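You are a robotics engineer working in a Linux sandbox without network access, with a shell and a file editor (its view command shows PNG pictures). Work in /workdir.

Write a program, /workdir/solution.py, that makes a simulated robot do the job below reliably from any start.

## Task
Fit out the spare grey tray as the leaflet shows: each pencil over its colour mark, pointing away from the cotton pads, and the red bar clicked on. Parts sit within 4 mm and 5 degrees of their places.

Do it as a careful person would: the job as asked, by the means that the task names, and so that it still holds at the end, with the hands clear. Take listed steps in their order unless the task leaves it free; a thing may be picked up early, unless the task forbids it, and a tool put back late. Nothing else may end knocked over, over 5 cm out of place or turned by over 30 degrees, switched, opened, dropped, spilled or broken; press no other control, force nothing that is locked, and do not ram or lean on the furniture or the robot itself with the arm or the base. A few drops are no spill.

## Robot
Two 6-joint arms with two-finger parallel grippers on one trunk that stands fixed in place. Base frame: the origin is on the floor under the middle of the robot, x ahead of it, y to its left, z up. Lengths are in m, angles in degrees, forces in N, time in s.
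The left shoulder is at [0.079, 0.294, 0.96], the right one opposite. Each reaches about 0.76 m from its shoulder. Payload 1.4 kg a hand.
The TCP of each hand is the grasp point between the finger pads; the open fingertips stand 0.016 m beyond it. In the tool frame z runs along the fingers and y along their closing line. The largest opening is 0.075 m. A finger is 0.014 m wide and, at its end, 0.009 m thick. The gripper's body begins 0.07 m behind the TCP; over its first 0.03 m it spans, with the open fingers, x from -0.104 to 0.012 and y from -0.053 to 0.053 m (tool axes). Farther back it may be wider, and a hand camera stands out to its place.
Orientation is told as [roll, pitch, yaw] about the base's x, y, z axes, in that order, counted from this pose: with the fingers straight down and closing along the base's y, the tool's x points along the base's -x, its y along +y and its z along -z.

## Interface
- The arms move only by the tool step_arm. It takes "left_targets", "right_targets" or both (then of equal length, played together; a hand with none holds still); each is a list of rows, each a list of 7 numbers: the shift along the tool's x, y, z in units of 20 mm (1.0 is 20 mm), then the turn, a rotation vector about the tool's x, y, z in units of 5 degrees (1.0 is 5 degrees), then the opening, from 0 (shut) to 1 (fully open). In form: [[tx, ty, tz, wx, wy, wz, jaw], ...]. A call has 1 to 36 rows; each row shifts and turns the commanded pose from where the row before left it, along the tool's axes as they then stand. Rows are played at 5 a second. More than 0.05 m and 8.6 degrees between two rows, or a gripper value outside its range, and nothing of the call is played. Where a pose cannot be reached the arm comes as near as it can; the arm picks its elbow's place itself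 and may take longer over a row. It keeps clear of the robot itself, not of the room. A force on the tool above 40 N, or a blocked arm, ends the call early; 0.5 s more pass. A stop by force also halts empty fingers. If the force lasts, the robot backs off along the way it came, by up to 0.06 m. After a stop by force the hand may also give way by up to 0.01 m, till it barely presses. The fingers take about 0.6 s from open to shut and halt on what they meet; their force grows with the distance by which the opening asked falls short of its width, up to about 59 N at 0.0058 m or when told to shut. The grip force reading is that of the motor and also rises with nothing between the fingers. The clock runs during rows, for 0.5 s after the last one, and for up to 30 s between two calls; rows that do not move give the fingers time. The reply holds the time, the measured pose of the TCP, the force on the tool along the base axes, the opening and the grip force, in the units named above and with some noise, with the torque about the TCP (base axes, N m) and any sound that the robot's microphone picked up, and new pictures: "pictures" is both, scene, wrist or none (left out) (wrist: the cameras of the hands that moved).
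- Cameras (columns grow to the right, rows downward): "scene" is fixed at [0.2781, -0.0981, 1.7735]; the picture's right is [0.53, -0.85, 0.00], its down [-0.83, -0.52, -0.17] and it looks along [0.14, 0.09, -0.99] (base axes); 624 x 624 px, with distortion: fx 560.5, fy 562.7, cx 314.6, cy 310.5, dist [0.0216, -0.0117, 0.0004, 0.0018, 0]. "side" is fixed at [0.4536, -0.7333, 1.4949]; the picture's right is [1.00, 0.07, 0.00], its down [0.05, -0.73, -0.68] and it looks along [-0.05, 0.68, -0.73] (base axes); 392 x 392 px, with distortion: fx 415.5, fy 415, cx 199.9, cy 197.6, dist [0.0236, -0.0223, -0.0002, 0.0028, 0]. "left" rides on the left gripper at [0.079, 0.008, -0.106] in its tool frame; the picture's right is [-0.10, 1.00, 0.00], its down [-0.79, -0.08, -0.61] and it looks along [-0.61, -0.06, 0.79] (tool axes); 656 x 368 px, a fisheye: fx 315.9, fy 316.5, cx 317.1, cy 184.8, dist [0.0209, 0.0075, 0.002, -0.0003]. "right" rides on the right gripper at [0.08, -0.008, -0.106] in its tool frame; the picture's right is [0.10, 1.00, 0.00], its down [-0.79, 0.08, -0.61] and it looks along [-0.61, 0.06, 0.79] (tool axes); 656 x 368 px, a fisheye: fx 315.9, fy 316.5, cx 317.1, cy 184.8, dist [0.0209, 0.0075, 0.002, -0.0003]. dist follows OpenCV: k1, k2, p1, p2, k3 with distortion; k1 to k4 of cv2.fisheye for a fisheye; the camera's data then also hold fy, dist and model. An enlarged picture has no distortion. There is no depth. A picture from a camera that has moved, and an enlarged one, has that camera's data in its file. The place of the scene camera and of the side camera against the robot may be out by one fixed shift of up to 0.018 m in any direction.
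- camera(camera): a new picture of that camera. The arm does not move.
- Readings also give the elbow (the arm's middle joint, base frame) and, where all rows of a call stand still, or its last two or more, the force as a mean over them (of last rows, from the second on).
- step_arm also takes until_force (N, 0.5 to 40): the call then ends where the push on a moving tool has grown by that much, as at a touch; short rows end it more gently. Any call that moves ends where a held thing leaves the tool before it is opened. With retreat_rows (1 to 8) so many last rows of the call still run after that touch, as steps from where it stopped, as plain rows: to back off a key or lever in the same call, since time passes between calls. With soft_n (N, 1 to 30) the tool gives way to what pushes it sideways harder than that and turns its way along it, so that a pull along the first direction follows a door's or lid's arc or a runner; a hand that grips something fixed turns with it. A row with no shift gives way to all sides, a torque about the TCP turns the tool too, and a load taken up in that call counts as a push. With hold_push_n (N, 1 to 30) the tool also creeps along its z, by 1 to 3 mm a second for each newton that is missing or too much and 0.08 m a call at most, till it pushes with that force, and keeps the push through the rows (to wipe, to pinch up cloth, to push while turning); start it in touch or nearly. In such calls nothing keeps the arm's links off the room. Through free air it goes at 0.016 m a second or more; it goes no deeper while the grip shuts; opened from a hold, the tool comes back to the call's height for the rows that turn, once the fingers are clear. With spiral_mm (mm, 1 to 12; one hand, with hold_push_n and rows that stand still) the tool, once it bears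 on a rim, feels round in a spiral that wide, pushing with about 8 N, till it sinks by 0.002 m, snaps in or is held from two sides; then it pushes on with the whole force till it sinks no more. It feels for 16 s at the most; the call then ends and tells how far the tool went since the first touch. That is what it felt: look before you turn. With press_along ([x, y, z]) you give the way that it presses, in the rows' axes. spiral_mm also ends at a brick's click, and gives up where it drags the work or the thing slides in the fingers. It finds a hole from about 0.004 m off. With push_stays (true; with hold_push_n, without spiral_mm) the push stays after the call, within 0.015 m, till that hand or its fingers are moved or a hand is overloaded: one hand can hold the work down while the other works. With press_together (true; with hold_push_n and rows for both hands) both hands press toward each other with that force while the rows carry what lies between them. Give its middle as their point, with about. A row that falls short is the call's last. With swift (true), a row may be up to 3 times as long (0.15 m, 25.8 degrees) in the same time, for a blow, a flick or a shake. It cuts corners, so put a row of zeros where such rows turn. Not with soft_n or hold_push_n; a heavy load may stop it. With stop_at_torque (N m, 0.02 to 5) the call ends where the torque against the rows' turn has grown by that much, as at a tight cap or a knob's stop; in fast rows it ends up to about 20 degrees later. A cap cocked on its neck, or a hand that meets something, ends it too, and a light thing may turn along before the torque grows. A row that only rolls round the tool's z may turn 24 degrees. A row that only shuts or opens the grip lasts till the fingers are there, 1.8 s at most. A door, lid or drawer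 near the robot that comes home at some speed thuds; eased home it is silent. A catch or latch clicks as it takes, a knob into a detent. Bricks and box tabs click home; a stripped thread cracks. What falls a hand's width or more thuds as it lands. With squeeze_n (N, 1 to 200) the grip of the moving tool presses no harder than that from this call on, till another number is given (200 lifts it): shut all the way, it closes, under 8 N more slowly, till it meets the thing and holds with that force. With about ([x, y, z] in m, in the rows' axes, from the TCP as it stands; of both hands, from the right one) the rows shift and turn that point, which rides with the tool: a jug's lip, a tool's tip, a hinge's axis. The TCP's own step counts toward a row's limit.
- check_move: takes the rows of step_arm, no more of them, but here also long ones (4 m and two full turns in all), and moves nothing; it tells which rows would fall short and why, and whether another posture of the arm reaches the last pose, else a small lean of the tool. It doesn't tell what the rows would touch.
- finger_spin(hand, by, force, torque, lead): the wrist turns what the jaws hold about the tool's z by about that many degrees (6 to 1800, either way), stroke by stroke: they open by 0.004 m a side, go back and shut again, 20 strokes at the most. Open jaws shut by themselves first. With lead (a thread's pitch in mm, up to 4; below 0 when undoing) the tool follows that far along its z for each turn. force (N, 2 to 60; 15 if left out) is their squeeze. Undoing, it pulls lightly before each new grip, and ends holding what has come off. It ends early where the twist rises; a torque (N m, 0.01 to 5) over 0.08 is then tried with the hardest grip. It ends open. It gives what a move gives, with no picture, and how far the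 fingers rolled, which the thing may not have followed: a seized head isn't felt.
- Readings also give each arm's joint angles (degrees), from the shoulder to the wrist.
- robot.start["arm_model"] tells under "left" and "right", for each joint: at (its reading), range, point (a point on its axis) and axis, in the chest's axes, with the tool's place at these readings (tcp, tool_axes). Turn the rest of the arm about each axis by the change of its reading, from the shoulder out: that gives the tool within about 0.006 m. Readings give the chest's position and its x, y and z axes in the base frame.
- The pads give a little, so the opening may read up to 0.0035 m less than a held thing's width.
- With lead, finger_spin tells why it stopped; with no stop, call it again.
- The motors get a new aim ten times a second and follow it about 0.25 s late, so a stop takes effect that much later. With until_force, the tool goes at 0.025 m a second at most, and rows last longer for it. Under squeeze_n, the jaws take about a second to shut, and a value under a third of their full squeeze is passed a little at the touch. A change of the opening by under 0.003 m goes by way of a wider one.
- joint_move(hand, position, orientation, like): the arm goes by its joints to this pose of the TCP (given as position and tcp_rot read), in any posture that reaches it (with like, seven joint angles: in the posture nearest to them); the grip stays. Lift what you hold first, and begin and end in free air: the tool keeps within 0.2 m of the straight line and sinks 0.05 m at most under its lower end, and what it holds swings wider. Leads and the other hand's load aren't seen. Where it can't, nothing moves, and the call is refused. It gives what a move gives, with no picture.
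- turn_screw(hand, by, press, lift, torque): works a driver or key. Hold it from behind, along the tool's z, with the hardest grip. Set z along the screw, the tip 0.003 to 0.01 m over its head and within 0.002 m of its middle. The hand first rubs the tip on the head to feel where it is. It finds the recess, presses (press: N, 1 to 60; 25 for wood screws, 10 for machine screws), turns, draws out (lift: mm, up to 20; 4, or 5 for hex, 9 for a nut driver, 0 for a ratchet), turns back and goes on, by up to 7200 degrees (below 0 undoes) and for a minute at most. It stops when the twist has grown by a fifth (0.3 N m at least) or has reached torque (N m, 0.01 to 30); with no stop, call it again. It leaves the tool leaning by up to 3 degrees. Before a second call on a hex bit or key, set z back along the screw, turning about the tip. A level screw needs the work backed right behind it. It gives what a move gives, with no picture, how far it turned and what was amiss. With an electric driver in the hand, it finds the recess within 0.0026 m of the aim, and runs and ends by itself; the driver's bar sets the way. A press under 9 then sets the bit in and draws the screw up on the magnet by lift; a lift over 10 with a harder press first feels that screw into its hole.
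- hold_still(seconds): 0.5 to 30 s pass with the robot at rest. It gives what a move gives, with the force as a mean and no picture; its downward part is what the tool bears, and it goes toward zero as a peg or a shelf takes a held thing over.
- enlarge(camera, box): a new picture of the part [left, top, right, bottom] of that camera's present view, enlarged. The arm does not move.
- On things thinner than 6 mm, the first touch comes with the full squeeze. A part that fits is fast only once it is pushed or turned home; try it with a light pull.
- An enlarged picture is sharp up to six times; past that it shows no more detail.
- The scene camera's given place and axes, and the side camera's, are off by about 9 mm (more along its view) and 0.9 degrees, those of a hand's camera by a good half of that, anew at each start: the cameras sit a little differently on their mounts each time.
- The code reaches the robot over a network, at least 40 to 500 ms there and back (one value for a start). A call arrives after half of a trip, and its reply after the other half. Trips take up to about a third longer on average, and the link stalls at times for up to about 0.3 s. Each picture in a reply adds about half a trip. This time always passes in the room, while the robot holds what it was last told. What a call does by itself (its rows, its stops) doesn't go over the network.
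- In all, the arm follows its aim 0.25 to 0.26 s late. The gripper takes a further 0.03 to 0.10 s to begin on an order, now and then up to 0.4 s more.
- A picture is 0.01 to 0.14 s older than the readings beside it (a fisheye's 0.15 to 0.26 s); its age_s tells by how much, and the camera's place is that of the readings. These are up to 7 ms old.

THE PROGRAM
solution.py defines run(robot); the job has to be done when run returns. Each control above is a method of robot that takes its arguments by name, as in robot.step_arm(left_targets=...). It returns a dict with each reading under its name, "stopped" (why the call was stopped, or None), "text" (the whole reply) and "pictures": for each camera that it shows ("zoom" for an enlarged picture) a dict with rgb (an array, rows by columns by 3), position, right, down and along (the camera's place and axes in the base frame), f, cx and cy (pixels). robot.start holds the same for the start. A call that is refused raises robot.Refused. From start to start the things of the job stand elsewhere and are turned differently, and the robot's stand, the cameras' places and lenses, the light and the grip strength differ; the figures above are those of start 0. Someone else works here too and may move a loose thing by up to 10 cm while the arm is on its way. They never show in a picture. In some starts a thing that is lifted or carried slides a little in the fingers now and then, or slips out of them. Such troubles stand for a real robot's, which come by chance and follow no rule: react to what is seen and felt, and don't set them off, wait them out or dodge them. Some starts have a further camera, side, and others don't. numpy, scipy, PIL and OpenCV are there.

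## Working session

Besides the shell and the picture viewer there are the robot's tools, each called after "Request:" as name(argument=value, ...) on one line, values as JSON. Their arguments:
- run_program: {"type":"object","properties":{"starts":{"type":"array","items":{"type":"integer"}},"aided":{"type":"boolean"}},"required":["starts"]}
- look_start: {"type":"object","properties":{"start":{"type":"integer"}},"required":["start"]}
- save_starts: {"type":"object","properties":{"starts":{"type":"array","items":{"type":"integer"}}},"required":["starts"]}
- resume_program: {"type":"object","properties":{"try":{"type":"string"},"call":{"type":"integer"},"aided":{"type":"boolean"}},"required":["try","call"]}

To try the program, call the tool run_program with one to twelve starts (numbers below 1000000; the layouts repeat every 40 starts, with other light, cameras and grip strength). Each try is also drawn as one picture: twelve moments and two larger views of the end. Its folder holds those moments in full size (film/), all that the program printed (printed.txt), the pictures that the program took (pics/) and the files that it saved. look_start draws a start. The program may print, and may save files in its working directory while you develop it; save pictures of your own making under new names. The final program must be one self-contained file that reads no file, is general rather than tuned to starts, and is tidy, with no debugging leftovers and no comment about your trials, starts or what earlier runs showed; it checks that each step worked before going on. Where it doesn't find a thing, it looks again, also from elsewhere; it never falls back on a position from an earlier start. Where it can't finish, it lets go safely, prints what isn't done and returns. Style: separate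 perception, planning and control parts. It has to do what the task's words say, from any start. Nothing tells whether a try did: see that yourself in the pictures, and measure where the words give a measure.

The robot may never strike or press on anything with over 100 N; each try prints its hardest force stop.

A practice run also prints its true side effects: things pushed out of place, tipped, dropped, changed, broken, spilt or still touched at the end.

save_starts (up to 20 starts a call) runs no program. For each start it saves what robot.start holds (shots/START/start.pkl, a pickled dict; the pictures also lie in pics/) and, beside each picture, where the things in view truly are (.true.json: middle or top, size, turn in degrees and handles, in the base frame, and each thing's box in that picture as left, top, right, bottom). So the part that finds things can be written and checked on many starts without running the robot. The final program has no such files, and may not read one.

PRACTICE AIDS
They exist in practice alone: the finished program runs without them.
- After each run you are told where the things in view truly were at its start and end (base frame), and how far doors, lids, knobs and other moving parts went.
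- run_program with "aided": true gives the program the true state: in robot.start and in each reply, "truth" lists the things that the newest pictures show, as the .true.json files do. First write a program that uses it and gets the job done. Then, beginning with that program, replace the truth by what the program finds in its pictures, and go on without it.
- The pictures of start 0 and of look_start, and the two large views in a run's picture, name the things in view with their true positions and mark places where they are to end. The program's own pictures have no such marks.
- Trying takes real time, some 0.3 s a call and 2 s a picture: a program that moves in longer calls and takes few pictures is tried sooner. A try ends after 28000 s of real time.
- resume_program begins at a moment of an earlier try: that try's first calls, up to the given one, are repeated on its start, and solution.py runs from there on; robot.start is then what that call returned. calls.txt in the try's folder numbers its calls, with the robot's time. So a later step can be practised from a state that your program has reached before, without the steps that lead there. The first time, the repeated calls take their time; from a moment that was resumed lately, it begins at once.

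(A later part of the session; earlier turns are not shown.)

```bash
cd /workdir && cat src/50_arm.py; sed -n '/^\[205 /,/^\[267 /p' runs/022_start2/out.txt | cut -c1-170
```

```text
# ======================================================================
# Control: the arms
# ======================================================================


class Setback(Exception):
    """A step has not worked and has to be begun anew."""


class OutOfReach(Setback):
    """An arm has come as near to a pose as it can."""


class Arm:
    """Moves a hand through true poses in the board's frame, leading each joint by its friction.

    `part` is what the hand holds, and `grasp` how it holds it. A move that is cut short is a Setback.
    """

    LEAST_STEP = 0.12

    def __init__(self, robot, hand):
        self.robot, self.hand = robot, hand
        self.kinematics = Kinematics(robot.start, hand)
        self.command = tool_reading(robot.start, hand)
        lens = inverse(self.command) @ View(robot.start["pictures"][hand]).given
        self.model = HandModel(self.kinematics, lens, self.kinematics.solve(self.command))
        self.lag = Lag(self.kinematics)
        self.jaw, self.part, self.grasp, self.heard = FULL_OPENING, None, None, ""
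        self._note(robot.start)

    @property
    def pose(self):
        return self.model.tool()

    @property
    def part_pose(self):
        return self.pose @ inverse(self.grasp.hold)

    @property
    def load(self):
        """The solids of what the hand holds, in the tool's frame."""
        return placed(self.part.solids, inverse(self.grasp.hold)) if self.part else []

    def points(self):
        """Points on the hand and its load, in the tool's frame."""
        load = [carry(inverse(self.grasp.hold), self.part.points)] if self.part else []
        return np.vstack([*hand_points(math.ceil(max(self.opening, self.jaw))), *load])

    def _note(self, reply, path=()):
        self.reply = reply
        self.opening = reply[self.hand + "_opening"] * 1000
        self.heard += str(reply.get("heard", ""))
        self.model.pass_through([*path, self.kinematics.solve(tool_reading(reply, self.hand))])

    def anchor(self):
        """Makes the commanded pose the one that the arm stands at, a little off the robot's body if need be."""
        for _ in range(4):
            self.command = tool_reading(self.reply, self.hand)
            angles = Rotation.from_matrix((self.command @ DOWN)[:3, :3]).as_euler("xyz", degrees=True)
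            try:
                self._note(self.robot.joint_move(hand=self.hand, position=(self.command[:3, 3] / 1000).tolist(),
                                                 orientation=angles.tolist()))
                if not self.reply["stopped"]:
                    return
            except self.robot.Refused:
                rows = [self._row(shift(6, 0, 3) @ self.command) for _ in range(3)]
                self._note(self.robot.step_arm(**{self.hand + "_targets": rows}))

    def _row(self, command):
        step, self.command = step_of(inverse(self.command) @ command), command
        return np.r_[step[:3] / 20, step[3:] / 5, self.jaw / FULL_OPENING].tolist()

    def _play(self, rows, path=(), **options):
        """Plays rows that lead along a path of joint readings."""
        for first in range(0, len(rows), 36):
            reply = self.robot.step_arm(**{self.hand + "_targets": rows[first:first + 36]}, **options)
            if reply["stopped"] or any("out of reach" in key for key in reply):
                self._note(reply)
                self.anchor()
                raise Setback(reply["stopped"]) if reply["stopped"] else OutOfReach(f"the {self.hand} arm falls short")
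            self._note(reply, path[first:first + 36][:-1])

    def follow(self, path, learn=True):
        """Takes the joint readings along a path, and learns from what is left how far to lead them."""
        joints, way, run, commands = self.model.joints, np.zeros(6), np.zeros(6), [self.command]
        for wanted in path:
            moving = np.abs(wanted - joints) > self.LEAST_STEP
            step = np.where(moving, wanted - joints, 0)
            run = np.where(step * way < 0, 0, run) + np.abs(step)
            joints, way = joints + step, np.where(moving, np.sign(step), way)
            aim = self.kinematics.within_limits(joints + self.lag.expected(joints, way))
            commands += between(commands[-1], self.kinematics.forward(aim), 48, 8.4)
        self._play([self._row(command) for command in commands[1:]], path)
        if learn:
            self.lag.learn(joints, way * (run > 0.5), aim - self.model.joints, np.linalg.norm(run))

    def swing(self, joints):
        """Turns all joints evenly to some readings."""
        count = int(np.abs(joints - self.model.joints).max() / 5) + 1
        self.follow(np.linspace(self.model.joints, joints, count + 1)[1:])

    def move(self, targets, pace=10.0, learn=True):
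        """Goes in straight lines through true poses, `pace` mm a row."""
        poses = [self.pose]
        for target in targets:
            poses += between(poses[-1], target, pace, min(7.0, pace / 3))
        joints, play, path = self.model.joints, self.model.play, []
        for t in poses[1:]:
            link = self.model.joints_for(t)
            play = np.clip(play - (link - joints - play), -self.model.BACKLASH, self.model.BACKLASH)
            joints = link - play
            path.append(joints)
        self.follow(path, learn)

    def creep(self, *targets):
        """A slow move that may touch things. Tells how far (mm) the hand has stayed above its aim."""
        self.move(targets, 3.5, learn=False)
        return (self.pose - targets[-1])[2, 3]

    def settle(self, target, tolerance):
        """Repeats the last bit of a move that has ended too far off."""
        for _ in range(2):
            if gap(self.pose, target)[0] > tolerance:
                self.creep(target)

    def drag(self, target, motion):
        """Moves a hand that presses toward a pose by some motion, pulling harder as it falls short."""
        start, way, length = self.pose[:3, 3], unit(motion), np.linalg.norm(motion)
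        pull = 0.0
        for _ in range(5):
            short = length - (self.pose[:3, 3] - start) @ way
            if short > 0.8:
                pull += min(short, 3.0) if pull else short
                self.creep(shift(*pull * way) @ target)

    def press(self, force):
        """Pushes straight down with a force (N) for a moment."""
        self._play([self._row(self.command)] * 10, hold_push_n=force, press_along=(-self.pose[2, :3]).tolist())
        self.anchor()

    def _ease(self):
        """Rows after which the joints rest within their friction, pressing on nothing."""
        joints = self.model.joints
        eased = self.kinematics.forward(joints + self.lag.expected(joints, np.zeros(6)))
        return [self._row(command) for command in between(self.command, eased, 48, 8.4)]

    def set_jaw(self, opening, **options):
        rows = self._ease()
        self.jaw = float(np.clip(opening, 0, FULL_OPENING))
        self._play(rows + [self._row(self.command)], **options)

    def picture(self):
        """A picture from the hand at rest, with the camera's pose as the readings give it."""
        self._play(self._ease(), pictures="wrist")
        view = View(self.reply["pictures"][self.hand])
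        view.pose = self.model.camera()
        return view


class Crew:
    """Both arms: the one at work is routed over all obstacles, the other waits at the side."""

    GATE, PARK = (340, 280, 1000, 0), (60, 560, 1010, 90)

    def __init__(self, robot, world):
        self.world, self.parked = world, set()
        self.arms = {hand: Arm(robot, hand) for hand in ("left", "right")}
        self.models = {hand: arm.model for hand, arm in self.arms.items()}

    @staticmethod
    def _joints(arm, station):
        x, y, z, yaw = station
        side = 1 if arm.hand == "left" else -1
        return arm.kinematics.solve(shift(x, side * y, z) @ turn(Z_AXIS, side * yaw) @ DOWN)

    def at_work(self):
        return [arm for arm in self.arms.values() if arm not in self.parked]

    def nearest(self):
        """The arm that is at work, or else the one whose shoulder is nearer to the tray."""
        return min(self.at_work() or self.arms.values(), key=lambda arm: np.linalg.norm(arm.model.stand[:2, 3]))

    def beside(self, arm):
        """The solids of the other hand and its load, if it is at work too."""
        return [solid for other in self.at_work() if other is not arm
                for solid in placed(sum(hand_solids(other.opening), []) + other.load, other.pose)]

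    def swing_aside(self, arm):
        """Parks an arm that stands high over the table."""
        arm.swing(self._joints(arm, self.PARK))
        self.parked.add(arm)

    def park(self, arm):
        if arm not in self.parked:
            self.travel(arm, arm.model.tool_at(self._joints(arm, self.GATE)))
            self.swing_aside(arm)

    def call_up(self, hand=None):
        """Gives the work area to one arm, or clears it."""
        for arm in self.at_work():
            if arm.hand != hand:
                self.park(arm)
        return self.arms.get(hand)

    def travel(self, arm, target):
        if arm in self.parked:
            self.parked.remove(arm)
            arm.swing(self._joints(arm, self.GATE))
        way = route(arm.model, target, arm.points(), self.world.obstacles() + self.beside(arm))
        arm.follow([arm.model.joints_for(t) for t in way])
[205 539]  look l 0.88 411  (-1.0 -0.8 -1.1) open 6.0
[205 539]   in_hand blue pencil sh 0.95 n 41 g 0.57 d (2.4 -0.1 -0.4 0.0 -0.3 -0.0)   TRUE-est (1.3 1.1 0.9) tilt 16 h9
[205 539]   ERR (0, -4.0)
[205 539]   lower (4.0 0.0 11.0 0.0 0.0 0.0)
[207 542]    creep (-2.2 2.2 -3.3 0.4 0.4 -0.1) F (-1.8 4.1 -0.6)
[208 543]    creep (-0.3 1.1 -0.1 0.3 0.0 0.0) F (1.0 -1.0 -0.7)
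[209 545]    creep (-0.5 1.4 -1.6 0.2 0.0 0.0) F (0.5 0.3 0.5)
[210 545]    creep (-1.2 2.5 -1.5 0.5 0.2 -0.0) F (-1.2 3.5 -0.8)
[211 546]    creep (-0.4 -1.6 0.8 -0.3 -0.1 -0.1) F (2.1 -2.6 0.6)
[212 547]    jaw 11.1 -> 10.9 0.1
[213 549]    creep (-0.4 0.2 -0.2 -0.2 -0.1 -0.0) F (-0.1 -0.3 -0.9)
[216 552]  look l 0.86 482  (-0.2 -0.2 0.4) open 75.1
[216 552]   in_place blue pencil sh 0.97 n 60 g 0.60 d (4.5 -0.1 0.0 -0.0 -0.6 -0.1)   TRUE-est (0.9 -1.5 0.3) tilt 16 h8
[218 556]  look l 0.81 387  (-2.3 -0.4 -0.7) open 75.1
[218 556]   in_place blue pencil sh 0.94 n 62 g 0.67 d (7.3 -0.2 -0.1 0.0 0.2 -0.4)   TRUE-est (0.9 1.3 0.4) tilt 16 h8
[218 556]   SLIDE 7.3
[223 575]  look r 0.83 437  (-0.6 -0.2 0.1) open 75.0
[223 575]   in_place blue pencil sh 1.00 n 70 g 0.62 d (6.0 -0.1 -0.1 0.0 0.1 -0.2)   TRUE-est (0.8 -0.0 0.4) tilt 16 h8
[224 580]    jaw 5.5 -> 6.9 0.0
[226 583]    creep (0.3 -0.5 2.9 -0.1 -0.1 0.0) F (0.5 0.0 3.7)
[227 585]    creep (-0.6 -2.9 2.6 -0.4 -0.1 -0.2) F (-0.6 -2.9 3.1)
[228 586]    creep (-0.8 -1.7 2.0 -0.4 -0.2 0.1) F (-1.3 -1.8 4.0)
[229 587]    creep (0.3 -0.1 2.2 0.1 -0.3 0.0) F (0.6 -0.3 -1.1)
[232 590]  look r 0.81 432  (0.0 -0.1 0.6) open 75.0
[232 590]   in_place blue pencil sh 1.00 n 71 g 0.63 d (5.5 -0.2 -0.1 0.0 0.1 -0.0)   TRUE-est (1.0 1.5 0.4) tilt 8 h8
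[234 596]  look r 0.82 789  (-0.6 -1.4 0.2) open 75.0
[234 596]   in_place blue pencil sh 1.00 n 73 g 0.64 d (5.2 0.1 -0.0 0.0 -0.1 -0.0)   TRUE-est (0.7 1.2 0.3) tilt 8 h8
[234 596]   SLIDE 5.2
[236 601]  look r 0.79 411  (-0.8 -0.6 -0.5) open 75.0
[236 601]   in_place blue pencil sh 1.00 n 70 g 0.63 d (5.5 -0.3 -0.1 0.0 0.1 -0.0)   TRUE-est (1.0 1.5 0.4) tilt 8 h8
[237 606]    jaw 5.5 -> 5.7 0.1
[239 609]    creep (2.5 0.3 5.1 -0.1 -0.6 0.0) F (0.4 1.6 6.4)
[240 611]    creep (1.9 -3.3 5.1 -0.9 -0.8 -0.2) F (0.4 -1.0 4.6)
[241 612]    creep (1.4 -5.2 5.2 -1.5 -0.4 -0.1) F (-0.7 -2.9 3.5)
[242 613]    creep (1.6 -6.8 5.3 -1.8 -0.8 -0.0) F (0.7 -2.6 5.8)
[243 614]    creep (1.2 -7.9 5.1 -2.1 -0.8 -0.0) F (-1.0 -3.3 5.4)
[244 615]    creep (0.9 -8.1 5.3 -2.3 -0.6 -0.1) F (-0.1 -3.9 3.7)
[245 617]    creep (1.3 -0.2 2.1 -0.1 -0.4 -0.0) F (0.4 -0.5 -1.4)
[248 620]  look r 0.75 400  (1.2 -0.2 0.0) open 75.1
[248 620]   in_place blue pencil sh 1.00 n 68 g 0.63 d (5.5 -0.8 -0.1 0.0 0.1 -0.1)   TRUE-est (-0.4 1.5 0.4) tilt 8 h8
[250 626]  look r 0.85 792  (0.6 -0.5 0.4) open 75.1
[250 626]   in_place blue pencil sh 1.00 n 73 g 0.63 d (5.1 -0.5 -0.1 0.0 -0.2 0.0)   TRUE-est (-0.8 1.1 0.4) tilt 8 h8
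[250 626]   SLIDE 5.1
[252 631]  look r 0.75 399  (0.6 -1.1 -0.3) open 75.1
[252 631]   in_place blue pencil sh 0.99 n 69 g 0.64 d (6.0 -0.7 -0.1 0.0 0.1 -0.1)   TRUE-est (-0.6 2.0 0.4) tilt 8 h8
[253 636]    jaw 5.5 -> 6.0 0.2
[255 640]    creep (3.4 -0.3 5.1 -0.3 -1.1 -0.0) F (0.1 0.5 4.4)
[256 641]    creep (3.0 -3.4 5.0 -0.9 -0.6 0.1) F (0.4 -2.4 4.4)
[257 642]    creep (2.6 -5.3 5.0 -1.5 -0.6 -0.2) F (-0.5 -2.7 5.0)
[258 643]    creep (2.0 -6.6 4.9 -1.8 -0.8 -0.1) F (0.2 -3.2 5.8)
[259 644]    creep (2.4 -7.8 5.0 -2.1 -1.0 -0.1) F (1.2 -2.3 5.2)
[260 646]    creep (2.0 -7.9 5.0 -2.4 -0.9 -0.0) F (-0.1 -3.0 4.9)
[261 647]    creep (1.5 0.1 1.3 0.0 -0.4 -0.1) F (-0.6 -0.1 -0.4)
[264 650]  look r 0.75 399  (0.9 -0.0 0.1) open 75.1
[264 650]   in_place blue pencil sh 1.00 n 70 g 0.64 d (6.0 -0.8 -0.1 0.0 0.0 0.0)   TRUE-est (-0.5 2.0 0.4) tilt 10 h8
[266 656]  look r 0.83 790  (-0.4 -0.6 -0.0) open 75.1
[266 656]   in_place blue pencil sh 1.00 n 73 g 0.63 d (4.7 -0.5 -0.0 0.0 -0.2 0.1)   TRUE-est (-0.8 0.7 0.3) tilt 10 h8
[266 656]   SLIDE 4.7
[268 661]  look r 0.77 405  (0.6 -0.8 0.2) open 75.1
[268 661]   in_place blue pencil sh 1.00 n 69 g 0.63 d (5.5 -0.8 -0.1 0.0 0.1 0.0)   TRUE-est (-0.4 1.5 0.4) tilt 10 h8
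[269 666]    jaw 5.5 -> 5.9 0.2
[271 670]    creep (2.8 -0.0 5.1 -0.3 -0.9 0.0) F (-0.8 -0.4 6.3)
[272 671]    creep (2.8 -3.3 5.2 -1.0 -0.7 -0.5) F (-0.5 -2.2 4.5)
[273 672]    creep (2.3 -5.6 5.1 -1.6 -0.8 -0.3) F (-0.2 -4.0 6.3)
[274 673]    creep (2.0 -7.0 5.2 -2.1 -0.7 -0.3) F (-0.3 -3.2 6.1)
[275 674]    creep (1.6 -8.2 5.2 -2.3 -0.7 -0.2) F (1.9 -1.7 5.4)
[276 676]    creep (1.7 -8.7 5.0 -2.5 -0.8 -0.3) F (0.2 -1.6 5.3)
[277 677]    creep (0.7 -0.6 0.2 -0.3 -0.1 -0.0) F (0.9 1.9 -1.5)
[280 680]  look r 0.75 387  (0.6 -0.2 -0.0) open 74.8
[280 680]   in_place blue pencil sh 0.99 n 69 g 0.64 d (4.5 -0.7 -0.1 0.0 0.1 0.0)   TRUE-est (-0.5 1.5 0.4) tilt 9 h8
[282 686]  look r 0.83 791  (0.2 -0.2 0.1) open 74.8
[282 686]   in_place blue pencil sh 1.00 n 73 g 0.63 d (4.2 -0.5 -0.0 0.0 -0.2 0.2)   TRUE-est (-0.7 1.2 0.3) tilt 9 h8
[282 686]   SLIDE 4.2
[284 691]  look r 0.74 386  (0.9 -1.0 -0.4) open 74.8
[284 691]   in_place blue pencil sh 1.00 n 70 g 0.63 d (5.0 -0.8 -0.1 0.0 0.1 0.0)   TRUE-est (-0.5 2.0 0.4) tilt 9 h8
[285 696]    jaw 5.5 -> 6.0 0.0
[287 699]    creep (-1.4 -0.1 4.5 -0.1 0.2 0.1) F (-1.6 -0.4 6.3)
[288 700]    creep (6.1 2.9 5.3 -0.2 -1.1 -0.3) F (0.2 -0.1 3.8)
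[289 702]    creep (1.5 1.0 0.5 0.0 -0.2 0.0) F (0.0 0.5 -1.7)
[292 706]  look r 0.77 400  (0.3 0.3 0.4) open 74.8
[292 706]   in_place blue pencil sh 0.99 n 69 g 0.64 d (4.5 -0.7 -0.1 0.0 0.1 -0.0)   TRUE-est (-0.6 1.5 0.4) tilt 8 h8
[294 711]  look r 0.82 784  (0.6 -0.2 0.1) open 74.8
< truncated lines 294-429 >
...0.3 -0.1 -0.2 0.0) F (-0.3 -0.1 -0.6)
[440 1007]  look r 0.86 550  (0.4 0.2 0.3) open 74.9
[440 1007]   in_place yellow pencil sh 1.00 n 72 g 0.80 d (1.5 -0.4 -0.1 0.1 0.1 0.0)   TRUE-est (-1.3 2.5 0.4) tilt 3 h8
[440 1007] ===== orange pencil r1242
[440 1007]   plan 5.2 l tip(-26.5 0.0 -3.1) z(1.7 0.0 -9.8) w7.1 open 23 roll 0
[445 1028]  look l 0.89 410  (1.4 0.8 -0.7) open 74.9
[445 1028]   track orange pencil sh 0.99 n 77 g 0.74 d (-1.5 -1.0 0.0 -0.0 -0.1 -0.5)   TRUE-est (-0.7 1.4 -0.5) tilt 2 h8
[445 1028]   plan 5.3 l tip(-26.5 0.0 -3.1) z(1.7 0.0 -9.8) w7.1 open 23 roll 0
[446 1034]    jaw 23.1 -> 23.0 0.0
[448 1037]    creep (1.1 -0.1 0.5 -0.2 -0.3 0.1) F (-0.6 0.4 0.3)
[449 1039]    jaw 0.0 -> 5.8 28.8
[450 1040]    creep (0.7 0.0 -1.2 -0.1 -0.2 0.0) F (-2.8 1.3 -0.8)
[453 1049]  look l 0.90 587  (1.4 -1.7 -2.2) open 5.8
[453 1049]   in_hand orange pencil sh 1.00 n 41 g 0.61 d (0.4 -0.0 0.9 -0.0 1.2 -0.1)   TRUE-est (-2.3 -0.5 -1.5) tilt 27 h10
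[453 1049]   lower (0.0 0.0 15.0 -26.0 0.0 0.0)
[455 1053]    creep (0.0 0.1 1.6 -0.2 -0.2 0.1) F (-2.0 2.3 0.7)
[456 1054]    creep (-0.2 0.8 -1.1 -0.1 -0.1 0.1) F (-1.3 2.6 0.8)
[457 1056]    jaw 11.1 -> 11.5 0.1
[458 1057]    creep (-0.6 -1.0 -0.1 -0.1 -0.1 0.0) F (-1.9 3.6 1.4)
[461 1060]  look l 0.85 503  (-1.6 -0.5 -0.2) open 75.0
[461 1060]   in_place orange pencil sh 0.94 n 58 g 0.76 d (0.7 0.0 0.0 -0.1 -0.5 0.3)   TRUE-est (0.7 0.7 0.3) tilt 49 h10
[461 1060] ===== red pencil r1294
[461 1060]   plan 5.6 r tip(26.5 0.0 -3.1) z(-1.7 0.0 -9.8) w7.1 open 23 roll 12
[466 1087]  look r 0.94 450  (-0.6 1.5 1.8) open 74.9
[466 1087]   track red pencil sh 0.99 n 75 g 0.66 d (-0.0 0.1 -0.1 -0.0 0.0 -0.2)   TRUE-est (-0.5 0.1 1.5) tilt 0 h8
[466 1087]   plan 5.6 r tip(26.5 0.0 -3.1) z(-1.7 0.0 -9.8) w7.1 open 23 roll 12
[467 1093]    jaw 23.1 -> 23.1 0.1
[469 1096]    creep (-1.1 -1.8 -2.7 -0.5 0.2 -0.1) F (-1.0 -1.2 0.2)
[470 1096]    creep (-0.5 1.4 -0.6 0.0 0.2 0.2) F (-2.2 -3.7 -1.3)
[471 1099]    jaw 0.0 -> 6.1 28.2
[472 1100]    creep (0.2 0.4 -1.1 -0.2 0.1 -0.0) F (0.0 0.1 -1.2)
[475 1106]  look r 0.89 813  (-0.9 -0.2 -0.2) open 6.1
[475 1106]   in_hand red pencil sh 0.79 n 23 g 0.40 d (-1.4 -0.1 0.5 -0.0 -0.4 0.1)   TRUE-est (2.6 0.3 1.9) tilt 38 h10
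[475 1106]   ERR (0, 4.5)
[475 1106]   lower (-4.5 0.0 15.0 -26.0 0.0 0.0)
[477 1109]    creep (-0.9 -0.6 -0.8 0.1 -0.1 0.2) F (-1.1 0.1 1.2)
[478 1110]    jaw 11.1 -> 11.1 0.0
[479 1112]    creep (1.5 1.0 -0.7 0.1 -0.4 0.0) F (-1.2 0.4 0.0)
[482 1115]  look r 0.88 695  (-0.8 -0.3 -0.0) open 74.9
[482 1115]   in_place red pencil sh 0.96 n 55 g 0.63 d (-2.3 -0.1 0.2 0.0 -0.6 0.5)   TRUE-est (1.4 1.7 0.1) tilt 42 h10
[484 1121]  look r 0.63 713  MULTI (-1.4 -0.6 -0.0) open 74.9
[484 1121]   in_place red pencil sh 1.00 n 74 g 0.71 d (-2.1 0.1 -0.1 0.0 0.1 0.2)   TRUE-est (1.1 1.9 0.4) tilt 42 h10
[484 1121] ===== cotton pads r1374
[484 1121]   plan 0.0 r tip(0.0 0.0 -1.5) z(0.0 0.0 -10.0) w44.0 open 60 roll 0
[486 1132]  look r 0.87 149  (0.3 0.1 1.6) open 74.9
[486 1132]   track cotton pads sh 0.96 n 91 g 0.84 d (0.8 -1.0 -1.2 0.0 1.1 0.0)   TRUE-est (-0.9 0.2 0.9) tilt 0 h25
[486 1132]   plan 0.0 r tip(0.0 0.0 -1.5) z(0.0 0.0 -10.0) w44.0 open 60 roll 0
[487 1135]    jaw 60.0 -> 59.9 0.1
[489 1138]    creep (-0.3 0.3 -0.5 0.0 0.1 0.0) F (-1.2 -0.4 0.8)
[490 1140]    jaw 0.0 -> 43.5 8.1
[491 1141]    creep (1.9 -0.4 1.7 -0.1 -0.4 -0.0) F (3.8 0.5 -1.5)
[494 1148]  look r 0.80 362  MULTI (-0.9 -0.5 0.0) open 43.5
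[494 1148]   in_hand cotton pads sh 0.92 n 65 g 0.34 d (1.3 -0.0 0.3 -0.0 0.1 0.1)   TRUE-est (0.4 -0.3 2.7) tilt 1 h27
[494 1148]   lower (0.0 0.0 0.0 0.0 0.0 0.0)
[496 1154]    creep (-0.7 -0.4 -1.2 -0.3 0.3 -0.1) F (-0.3 -1.2 1.0)
[497 1155]    jaw 51.0 -> 51.6 0.1
[498 1157]    creep (0.5 1.2 1.0 0.2 -0.1 -0.0) F (0.5 2.2 -2.6)
[501 1160]  look r 0.79 334  MULTI (-0.3 0.3 0.7) open 74.8
[501 1160]   in_place cotton pads sh 0.79 n 52 g 0.69 d (-1.2 1.1 -0.3 -0.2 1.2 -0.3)   TRUE-est (0.6 1.2 -0.3) tilt 0 h25
[501 1160] ===== green eraser r1419
[501 1160]   plan 4.9 r tip(0.0 0.0 1.9) z(5.0 -0.0 -8.7) w23.6 open 40 roll 0
[503 1173]  look r 0.93 501  (-1.6 -0.8 -0.0) open 74.8
[503 1173]   track green eraser sh 1.00 n 42 g 0.92 d (-0.1 1.2 -0.4 0.0 0.1 -0.3)   TRUE-est (0.8 1.0 0.1) tilt 0 h15
[503 1173]   plan 4.9 r tip(0.0 0.0 1.9) z(5.0 -0.0 -8.7) w23.6 open 40 roll 0
[504 1180]    jaw 39.6 -> 45.1 0.0
[506 1184]    creep (1.5 -0.2 0.8 -0.1 -0.5 -0.2) F (0.2 0.9 0.5)
[507 1186]    jaw 0.0 -> 22.8 21.5
[508 1187]    creep (1.6 -0.4 -0.4 -0.1 -0.5 -0.0) F (0.1 0.1 -1.4)
[511 1192]  look r 0.93 428  (-0.8 -0.3 -0.4) open 22.8
[511 1192]   in_hand green eraser sh 1.00 n 32 g 0.62 d (0.2 0.2 -0.0 0.0 0.0 0.2)   TRUE-est (1.2 1.3 1.5) tilt 0 h15
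[511 1192]   lower (25.0 -306.5 -4.2 0.0 0.0 120.0)
[513 1195]    creep (1.1 -1.2 0.4 -0.2 -0.1 0.2) F (-0.6 1.7 0.2)
[514 1196]    creep (1.0 -0.6 -0.2 -0.2 -0.1 -0.1) F (0.0 -0.3 -0.5)
[515 1197]    jaw 31.6 -> 32.3 0.1
[516 1198]    creep (0.7 -0.3 0.7 -0.1 -0.2 -0.0) F (1.0 -0.4 -0.9)
[518 1201]   plan 6.4 r tip(0.0 0.0 1.9) z(5.0 -0.0 -8.7) w23.6 open 40 roll 0
[520 1205]  look r 0.95 338  (0.3 -0.2 -0.1) open 74.8
[520 1205]   track green eraser sh 1.00 n 42 g 0.89 d (0.3 0.4 -0.4 0.1 0.1 -0.2)   TRUE-est (1.4 0.6 0.3) tilt 0 h15
[520 1205]   plan 6.4 r tip(0.0 0.0 1.9) z(5.0 -0.0 -8.7) w23.6 open 40 roll 0
[521 1211]    jaw 39.6 -> 39.1 0.0
[523 1214]    creep (-0.6 0.3 -0.6 0.1 0.3 -0.0) F (-0.8 0.6 -0.3)
[524 1216]    jaw 0.0 -> 22.9 21.0
[525 1217]    creep (2.8 -1.4 -0.9 -0.3 -0.6 -0.1) F (0.2 -0.1 -1.1)
[528 1222]  look r 0.92 665  (-0.5 -0.5 -0.3) open 22.9
[528 1222]   in_hand green eraser sh 1.00 n 31 g 0.60 d (0.4 0.1 0.0 -0.0 -0.1 0.2)   TRUE-est (1.1 1.1 1.2) tilt 1 h16
[528 1222]   lower (50.0 -306.5 -4.2 0.0 0.0 150.0)
[530 1226]    creep (0.2 -0.1 0.2 -0.0 0.1 -0.0) F (-1.4 -0.6 1.1)
[531 1227]    jaw 31.6 -> 32.0 0.1
[532 1228]    creep (-0.6 0.1 0.6 0.0 0.2 -0.0) F (0.0 0.6 -1.3)
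[534 1231]   plan 7.3 r tip(15.5 0.0 1.9) z(5.0 -0.0 -8.7) w23.6 open 40 roll 0
[536 1235]  look r 0.92 719  (-0.4 -0.1 0.5) open 74.7
[536 1235]   track green eraser sh 1.00 n 42 g 0.90 d (-0.2 -0.1 -0.2 0.0 0.0 0.2)   TRUE-est (1.6 1.1 -0.3) tilt 0 h15
[536 1235]   plan 7.2 r tip(15.5 0.0 1.9) z(5.0 -0.0 -8.7) w23.6 open 40 roll -0
[537 1241]    jaw 39.6 -> 39.6 0.1
[539 1244]    creep (-1.3 0.4 0.5 -0.0 0.3 0.1) F (-0.1 0.5 1.4)
[540 1246]    jaw 0.0 -> 23.0 21.2
[541 1247]    creep (1.0 -0.2 -0.9 -0.0 -0.2 -0.0) F (0.9 0.1 -0.8)
[544 1253]  look r 0.85 880  (-1.5 -0.1 -0.1) open 23.0
[544 1253]   in_hand green eraser sh 1.00 n 11 g 0.69 d (-0.5 0.1 -0.2 0.0 0.0 0.2)   TRUE-est (0.6 1.3 0.5) tilt 1 h15
[544 1253]   lower (0.0 0.0 5.0 0.0 0.0 180.0)
[546 1256]    creep (-0.1 0.7 8.5 -0.2 0.1 0.1) F (-1.3 -1.0 5.8)
[547 1257]    jaw 30.6 -> 31.1 0.1
[548 1259]    creep (0.4 0.6 0.2 -0.1 0.1 -0.0) F (0.6 -0.8 -0.6)
[551 1262]  look r 0.82 627  (0.3 -0.2 0.3) open 75.0
[551 1262]   in_place green eraser sh 1.00 n 20 g 0.50 d (-0.4 -1.6 -0.0 0.0 -0.0 -0.4)   TRUE-est (1.4 2.1 2.4) tilt 13 h20
[553 1269]  look r 0.83 447  (-0.6 -0.8 0.7) open 75.0
[553 1269]   in_place green eraser sh 1.00 n 17 g 0.41 d (-0.7 0.2 0.0 0.0 -0.0 -0.0)   TRUE-est (1.7 0.3 2.4) tilt 13 h20
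[553 1269] ===== pink eraser r1515
[553 1269]   plan 4.7 r tip(0.0 0.0 1.9) z(5.0 -0.0 -8.7) w23.6 open 40 roll 0
[555 1280]  look r 0.97 95  (0.4 0.5 0.4) open 75.0
[555 1280]   track pink eraser sh 1.00 n 42 g 0.97 d (-0.6 1.0 -0.4 0.0 0.0 -0.0)   TRUE-est (0.8 0.1 0.1) tilt 0 h15
[555 1280]   plan 4.7 r tip(0.0 0.0 1.9) z(5.0 -0.0 -8.7) w23.6 open 40 roll 0
[556 1286]    jaw 39.6 -> 40.1 0.0
[558 1288]    creep (-0.0 0.1 -0.3 0.0 -0.1 0.0) F (-0.7 -0.4 1.2)
[559 1290]    jaw 0.0 -> 23.2 21.6
[560 1291]    creep (0.2 -0.6 -0.7 -0.2 -0.2 -0.0) F (1.3 -1.3 -2.2)
[563 1298]  look r 0.94 898  (-0.4 -0.1 0.3) open 23.2
[563 1298]   in_hand pink eraser sh 0.96 n 25 g 0.58 d (-0.5 0.0 -0.1 0.0 -0.1 0.1)   TRUE-est (0.6 1.1 1.6) tilt 1 h16
[563 1298]   lower (0.0 0.0 5.0 0.0 0.0 180.0)
[565 1301]    creep (-0.7 0.8 9.5 0.2 0.3 -0.1) F (0.9 0.3 4.1)
[566 1302]    jaw 30.6 -> 31.2 0.0
[567 1304]    creep (0.7 0.8 1.1 0.1 -0.1 -0.0) F (-0.4 0.1 -0.6)
[570 1307]  look r 0.91 800  (0.1 0.2 1.0) open 74.7
[570 1307]   in_place pink eraser sh 1.00 n 20 g 0.76 d (0.1 -0.3 -0.0 0.0 -0.0 -1.1)   TRUE-est (0.9 0.8 -0.6) tilt 0 h15
[572 1314]  look r 0.86 403  (-0.5 -0.4 0.7) open 74.7
[572 1314]   in_place pink eraser sh 1.00 n 28 g 0.73 d (-0.3 -0.3 0.0 0.0 0.1 -1.0)   TRUE-est (1.3 0.8 -0.6) tilt 0 h15
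[572 1314] ===== review
[574 1319]  look r 0.77 806  (-0.5 -0.4 -0.2) open 74.7
[574 1319]   in_place pink pencil sh 1.00 n 60 g 0.87 d (-1.6 0.4 -0.0 -0.0 -0.0 -0.0)   TRUE-est (0.4 1.4 0.3) tilt 37 h10
[574 1319]   in_place purple pencil sh 0.92 n 58 g 0.68 d (-0.9 -0.2 -0.0 -0.0 0.0 0.5)   TRUE-est (1.5 1.1 0.3) tilt 52 h10
[574 1319]   in_place blue pencil sh 1.00 n 64 g 0.66 d (3.3 0.1 -0.0 -0.0 -0.0 0.2)   TRUE-est (0.7 0.3 0.3) tilt 8 h8
[576 1324]  look r 0.88 1030  (-1.5 0.1 -0.2) open 74.7
[576 1324]   in_place blue pencil sh 0.99 n 73 g 0.63 d (3.2 0.2 -0.0 -0.0 -0.1 0.1)   TRUE-est (0.5 0.2 0.3) tilt 8 h8
[576 1324]   in_place turquoise pencil sh 1.00 n 63 g 0.69 d (2.1 0.2 -0.1 -0.0 0.0 0.1)   TRUE-est (1.0 1.1 0.4) tilt 23 h10
[578 1327]  look r 0.88 1074  (0.5 -0.4 0.3) open 74.7
[578 1327]   in_place turquoise pencil sh 0.99 n 72 g 0.72 d (1.9 0.1 0.0 0.0 -0.4 0.0)   TRUE-est (1.1 0.9 0.3) tilt 23 h10
[578 1327]   in_place green pencil sh 1.00 n 67 g 0.61 d (-1.2 0.1 -0.1 0.0 -0.0 0.1)   TRUE-est (0.7 0.8 0.4) tilt 53 h10
[578 1327]   in_place yellow pencil sh 1.00 n 62 g 0.78 d (0.5 0.0 -0.0 0.0 -0.0 0.1)   TRUE-est (1.2 1.5 0.3) tilt 6 h8
[578 1327]   in_place orange pencil sh 1.00 n 54 g 0.78 d (1.0 0.0 -0.0 0.0 -0.0 0.1)   TRUE-est (0.7 1.0 0.3) tilt 49 h10
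[578 1327]   in_place red pencil sh 1.00 n 41 g 0.72 d (-2.5 -0.1 -0.0 -0.0 -0.0 0.0)   TRUE-est (1.3 1.5 0.3) tilt 40 h10
[580 1330]  look r 0.63 711  MULTI (-0.6 -0.3 -0.1) open 74.7
[580 1330]   in_place red pencil sh 0.99 n 73 g 0.73 d (-1.7 0.1 -0.1 0.0 0.1 0.1)   TRUE-est (1.2 2.3 0.4) tilt 40 h10
[582 1339]  look r 0.77 434  (-0.1 -0.2 0.1) open 74.7
[582 1339]   in_place cotton pads sh 0.74 n 34 g 0.79 d (-1.9 2.3 -0.2 0.0 -0.0 -0.4)   TRUE-est (1.8 0.9 -0.4) tilt 0 h25
[584 1345]  look r 0.91 944  (0.0 -0.6 0.3) open 74.7
[584 1345]   in_place cotton pads sh 0.65 n 45 g 0.83 d (-2.0 2.5 -0.2 -0.0 -0.1 -0.5)   TRUE-est (2.0 1.0 -0.4) tilt 0 h25
[584 1345]   in_place green eraser sh 0.90 n 19 g 0.28 d (-0.1 -0.2 0.0 0.1 0.0 0.1)   TRUE-est (0.1 0.7 2.4) tilt 13 h20
[586 1353]  look r 0.86 466  (-0.2 -1.0 0.2) open 74.7
[586 1353]   in_place green eraser sh 0.52 n 15 g 0.44 d (-0.8 -1.7 -0.1 0.1 -0.0 -0.2)   TRUE-est (0.8 2.2 2.5) tilt 13 h20
[586 1353]   in_place pink eraser sh 0.96 n 27 g 0.78 d (-0.3 -0.7 -0.0 0.0 0.1 -1.1)   TRUE-est (1.3 1.2 -0.6) tilt 0 h15
[586 1353] ===== red bar r1607
[586 1353]   plan 2.1 r tip(15.5 0.0 4.8) z(3.4 -0.0 -9.4) w8.0 open 26 roll -12
[588 1363]  look r 0.90 410  (0.7 -0.5 -0.0) open 74.7
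[588 1363]   track red bar sh 1.00 n 72 g 0.72 d (0.2 0.2 -0.0 -0.5 -0.1 -0.0)   TRUE-est (0.1 0.1 -0.3) tilt 0 h23
[588 1363]   plan 2.1 r tip(15.5 0.0 4.8) z(3.4 -0.0 -9.4) w8.0 open 26 roll -12
[589 1369]    jaw 25.7 -> 26.6 0.0
[591 1372]    creep (1.5 0.8 0.4 0.1 -0.2 0.1) F (-1.4 0.6 0.0)
[592 1374]    jaw 0.0 -> 6.9 27.1
[593 1375]    creep (-0.5 -0.1 -0.5 -0.1 0.2 0.0) F (0.1 0.0 -1.5)
[596 1380]  look r 0.88 1253  (-0.4 -0.3 -0.0) open 6.9
[596 1380]   in_hand red bar sh 0.92 n 54 g 0.51 d (0.4 -0.1 0.1 0.0 -0.1 0.3)   TRUE-est (1.4 1.2 1.6) tilt 1 h23
[596 1380]   ERR (0, 3.5)
[596 1380]   lower (0.0 3.5 2.0 0.0 0.0 180.0)
[598 1384]    creep (0.0 0.8 4.7 -0.0 0.1 0.0) F (0.1 1.0 4.8)
[599 1385]    creep (0.1 0.7 4.6 -0.0 0.1 0.0) F (-0.1 0.3 5.0)
[600 1386]    creep (-0.1 0.7 4.7 -0.0 0.1 0.0) F (0.1 0.7 4.6)
[601 1388] TEXT time_s: 1388.3 | left_position: [0.0576, 0.5605, 1.011] | left_tcp_rot: [0.0, 0.1, 89.9] | left_wrist_force: [-0.9, -1.1, 0.0] | left_mean force: [-0.18, 
[602 1389]    press 20 (-4.7 1.3 -4.7 0.7 1.8 -0.5) (-5.5 -49.4 34.8 3.0 -1.0 179.5) ''
[604 1392]  look r 0.90 1243  (1.0 -0.3 -0.1) open 6.9
[604 1392]   in_hand red bar sh 0.92 n 56 g 0.42 d (-1.8 -0.1 -0.2 0.1 0.3 0.6)   TRUE-est (-0.7 0.8 3.1) tilt 4 h32
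[604 1392]   lower (0.0 0.0 2.0 0.0 0.0 180.0)
[606 1395]    creep (-1.1 -1.0 1.2 -0.1 0.1 -0.0) F (0.1 -0.9 3.8)
[607 1396]    creep (-1.1 -1.0 0.9 -0.1 0.2 -0.0) F (-1.4 -1.1 3.3)
[608 1396]    creep (-1.2 -0.9 0.9 -0.1 0.2 -0.0) F (-1.6 -0.5 1.4)
[609 1399] EXTRA [('heard', 'snap')]
[609 1399] TEXT time_s: 1398.8 | left_position: [0.0575, 0.5605, 1.011] | left_tcp_rot: [0.0, 0.1, 89.9] | left_wrist_force: [0.1, -0.3, -0.2] | left_mean force: [-0.08, 
[610 1400]    press 20 (1.0 1.8 -4.7 0.1 1.1 -0.2) (-0.6 -54.2 31.1 2.1 -0.0 179.7) 'snap'
[611 1401]    jaw 15.0 -> 14.8 0.0
[612 1402]    creep (1.6 0.5 -1.0 0.2 -0.2 -0.1) F (-0.5 0.2 -0.8)
[614 1405] ===== review
[616 1409]  look r 0.82 877  (0.4 -0.4 -0.4) open 74.7
[616 1409]   in_place pink pencil sh 0.92 n 49 g 0.82 d (-1.8 0.5 -0.0 0.1 0.0 -0.0)   TRUE-est (-0.8 1.2 0.3) tilt 37 h10
[616 1409]   in_place purple pencil sh 0.93 n 51 g 0.71 d (-0.6 -0.1 -0.0 -0.0 0.0 0.3)   TRUE-est (-0.7 1.4 0.3) tilt 53 h10
[616 1409]   in_place blue pencil sh 1.00 n 56 g 0.67 d (3.4 0.2 -0.0 -0.0 0.0 -0.0)   TRUE-est (-0.4 0.4 0.3) tilt 8 h8
[618 1413]  look r 0.89 1068  (0.2 -0.1 -0.3) open 74.7
[618 1413]   in_place blue pencil sh 1.00 n 67 g 0.67 d (3.5 0.1 0.0 0.0 -0.2 -0.2)   TRUE-est (-0.4 0.5 0.3) tilt 8 h8
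[618 1413]   in_place turquoise pencil sh 0.98 n 57 g 0.72 d (1.8 0.2 -0.1 -0.0 0.1 -0.0)   TRUE-est (-1.0 0.8 0.4) tilt 23 h10
[618 1413]   in_place green pencil sh 1.00 n 61 g 0.66 d (-1.2 0.0 -0.1 0.0 0.0 -0.1)   TRUE-est (-0.3 0.8 0.4) tilt 52 h10
[618 1413]   in_place yellow pencil sh 1.00 n 54 g 0.81 d (1.0 -0.0 -0.0 0.0 0.0 -0.1)   TRUE-est (-0.7 2.0 0.3) tilt 7 h8
[618 1413]   in_place orange pencil sh 1.00 n 47 g 0.79 d (1.5 -0.0 -0.0 0.0 -0.0 -0.1)   TRUE-est (-0.2 1.5 0.3) tilt 51 h10
[618 1413]   in_place red pencil sh 1.00 n 34 g 0.72 d (-1.5 -0.1 -0.0 -0.0 -0.0 -0.1)   TRUE-est (-0.7 2.5 0.3) tilt 38 h10
[620 1418]  look r 0.78 442  (0.3 -0.8 0.1) open 74.7
[620 1418]   in_place cotton pads sh 0.78 n 35 g 0.79 d (-2.0 2.6 -0.3 -0.0 0.0 -0.4)   TRUE-est (1.1 1.0 -0.3) tilt 0 h25
[622 1424]  look r 0.88 871  (-0.7 0.2 0.0) open 74.7
[622 1424]   in_place cotton pads sh 0.65 n 44 g 0.83 d (-2.0 2.7 -0.2 -0.0 -0.1 -0.3)   TRUE-est (1.2 1.0 -0.4) tilt 0 h25
[622 1424]   in_place green eraser sh 0.97 n 31 g 0.38 d (-0.4 0.2 -0.0 -0.2 -0.1 0.4)   TRUE-est (-0.6 1.3 -0.6) tilt 0 h15
[622 1424]   in_place pink eraser sh 1.00 n 29 g 0.80 d (-0.6 -0.9 -0.1 0.1 0.1 -1.0)   TRUE-est (0.6 1.4 -0.5) tilt 0 h15
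[622 1424]   free_hands
[624 1437] PRINT Not done: blue pencil, cotton pads
[624 1437] END r1691
```

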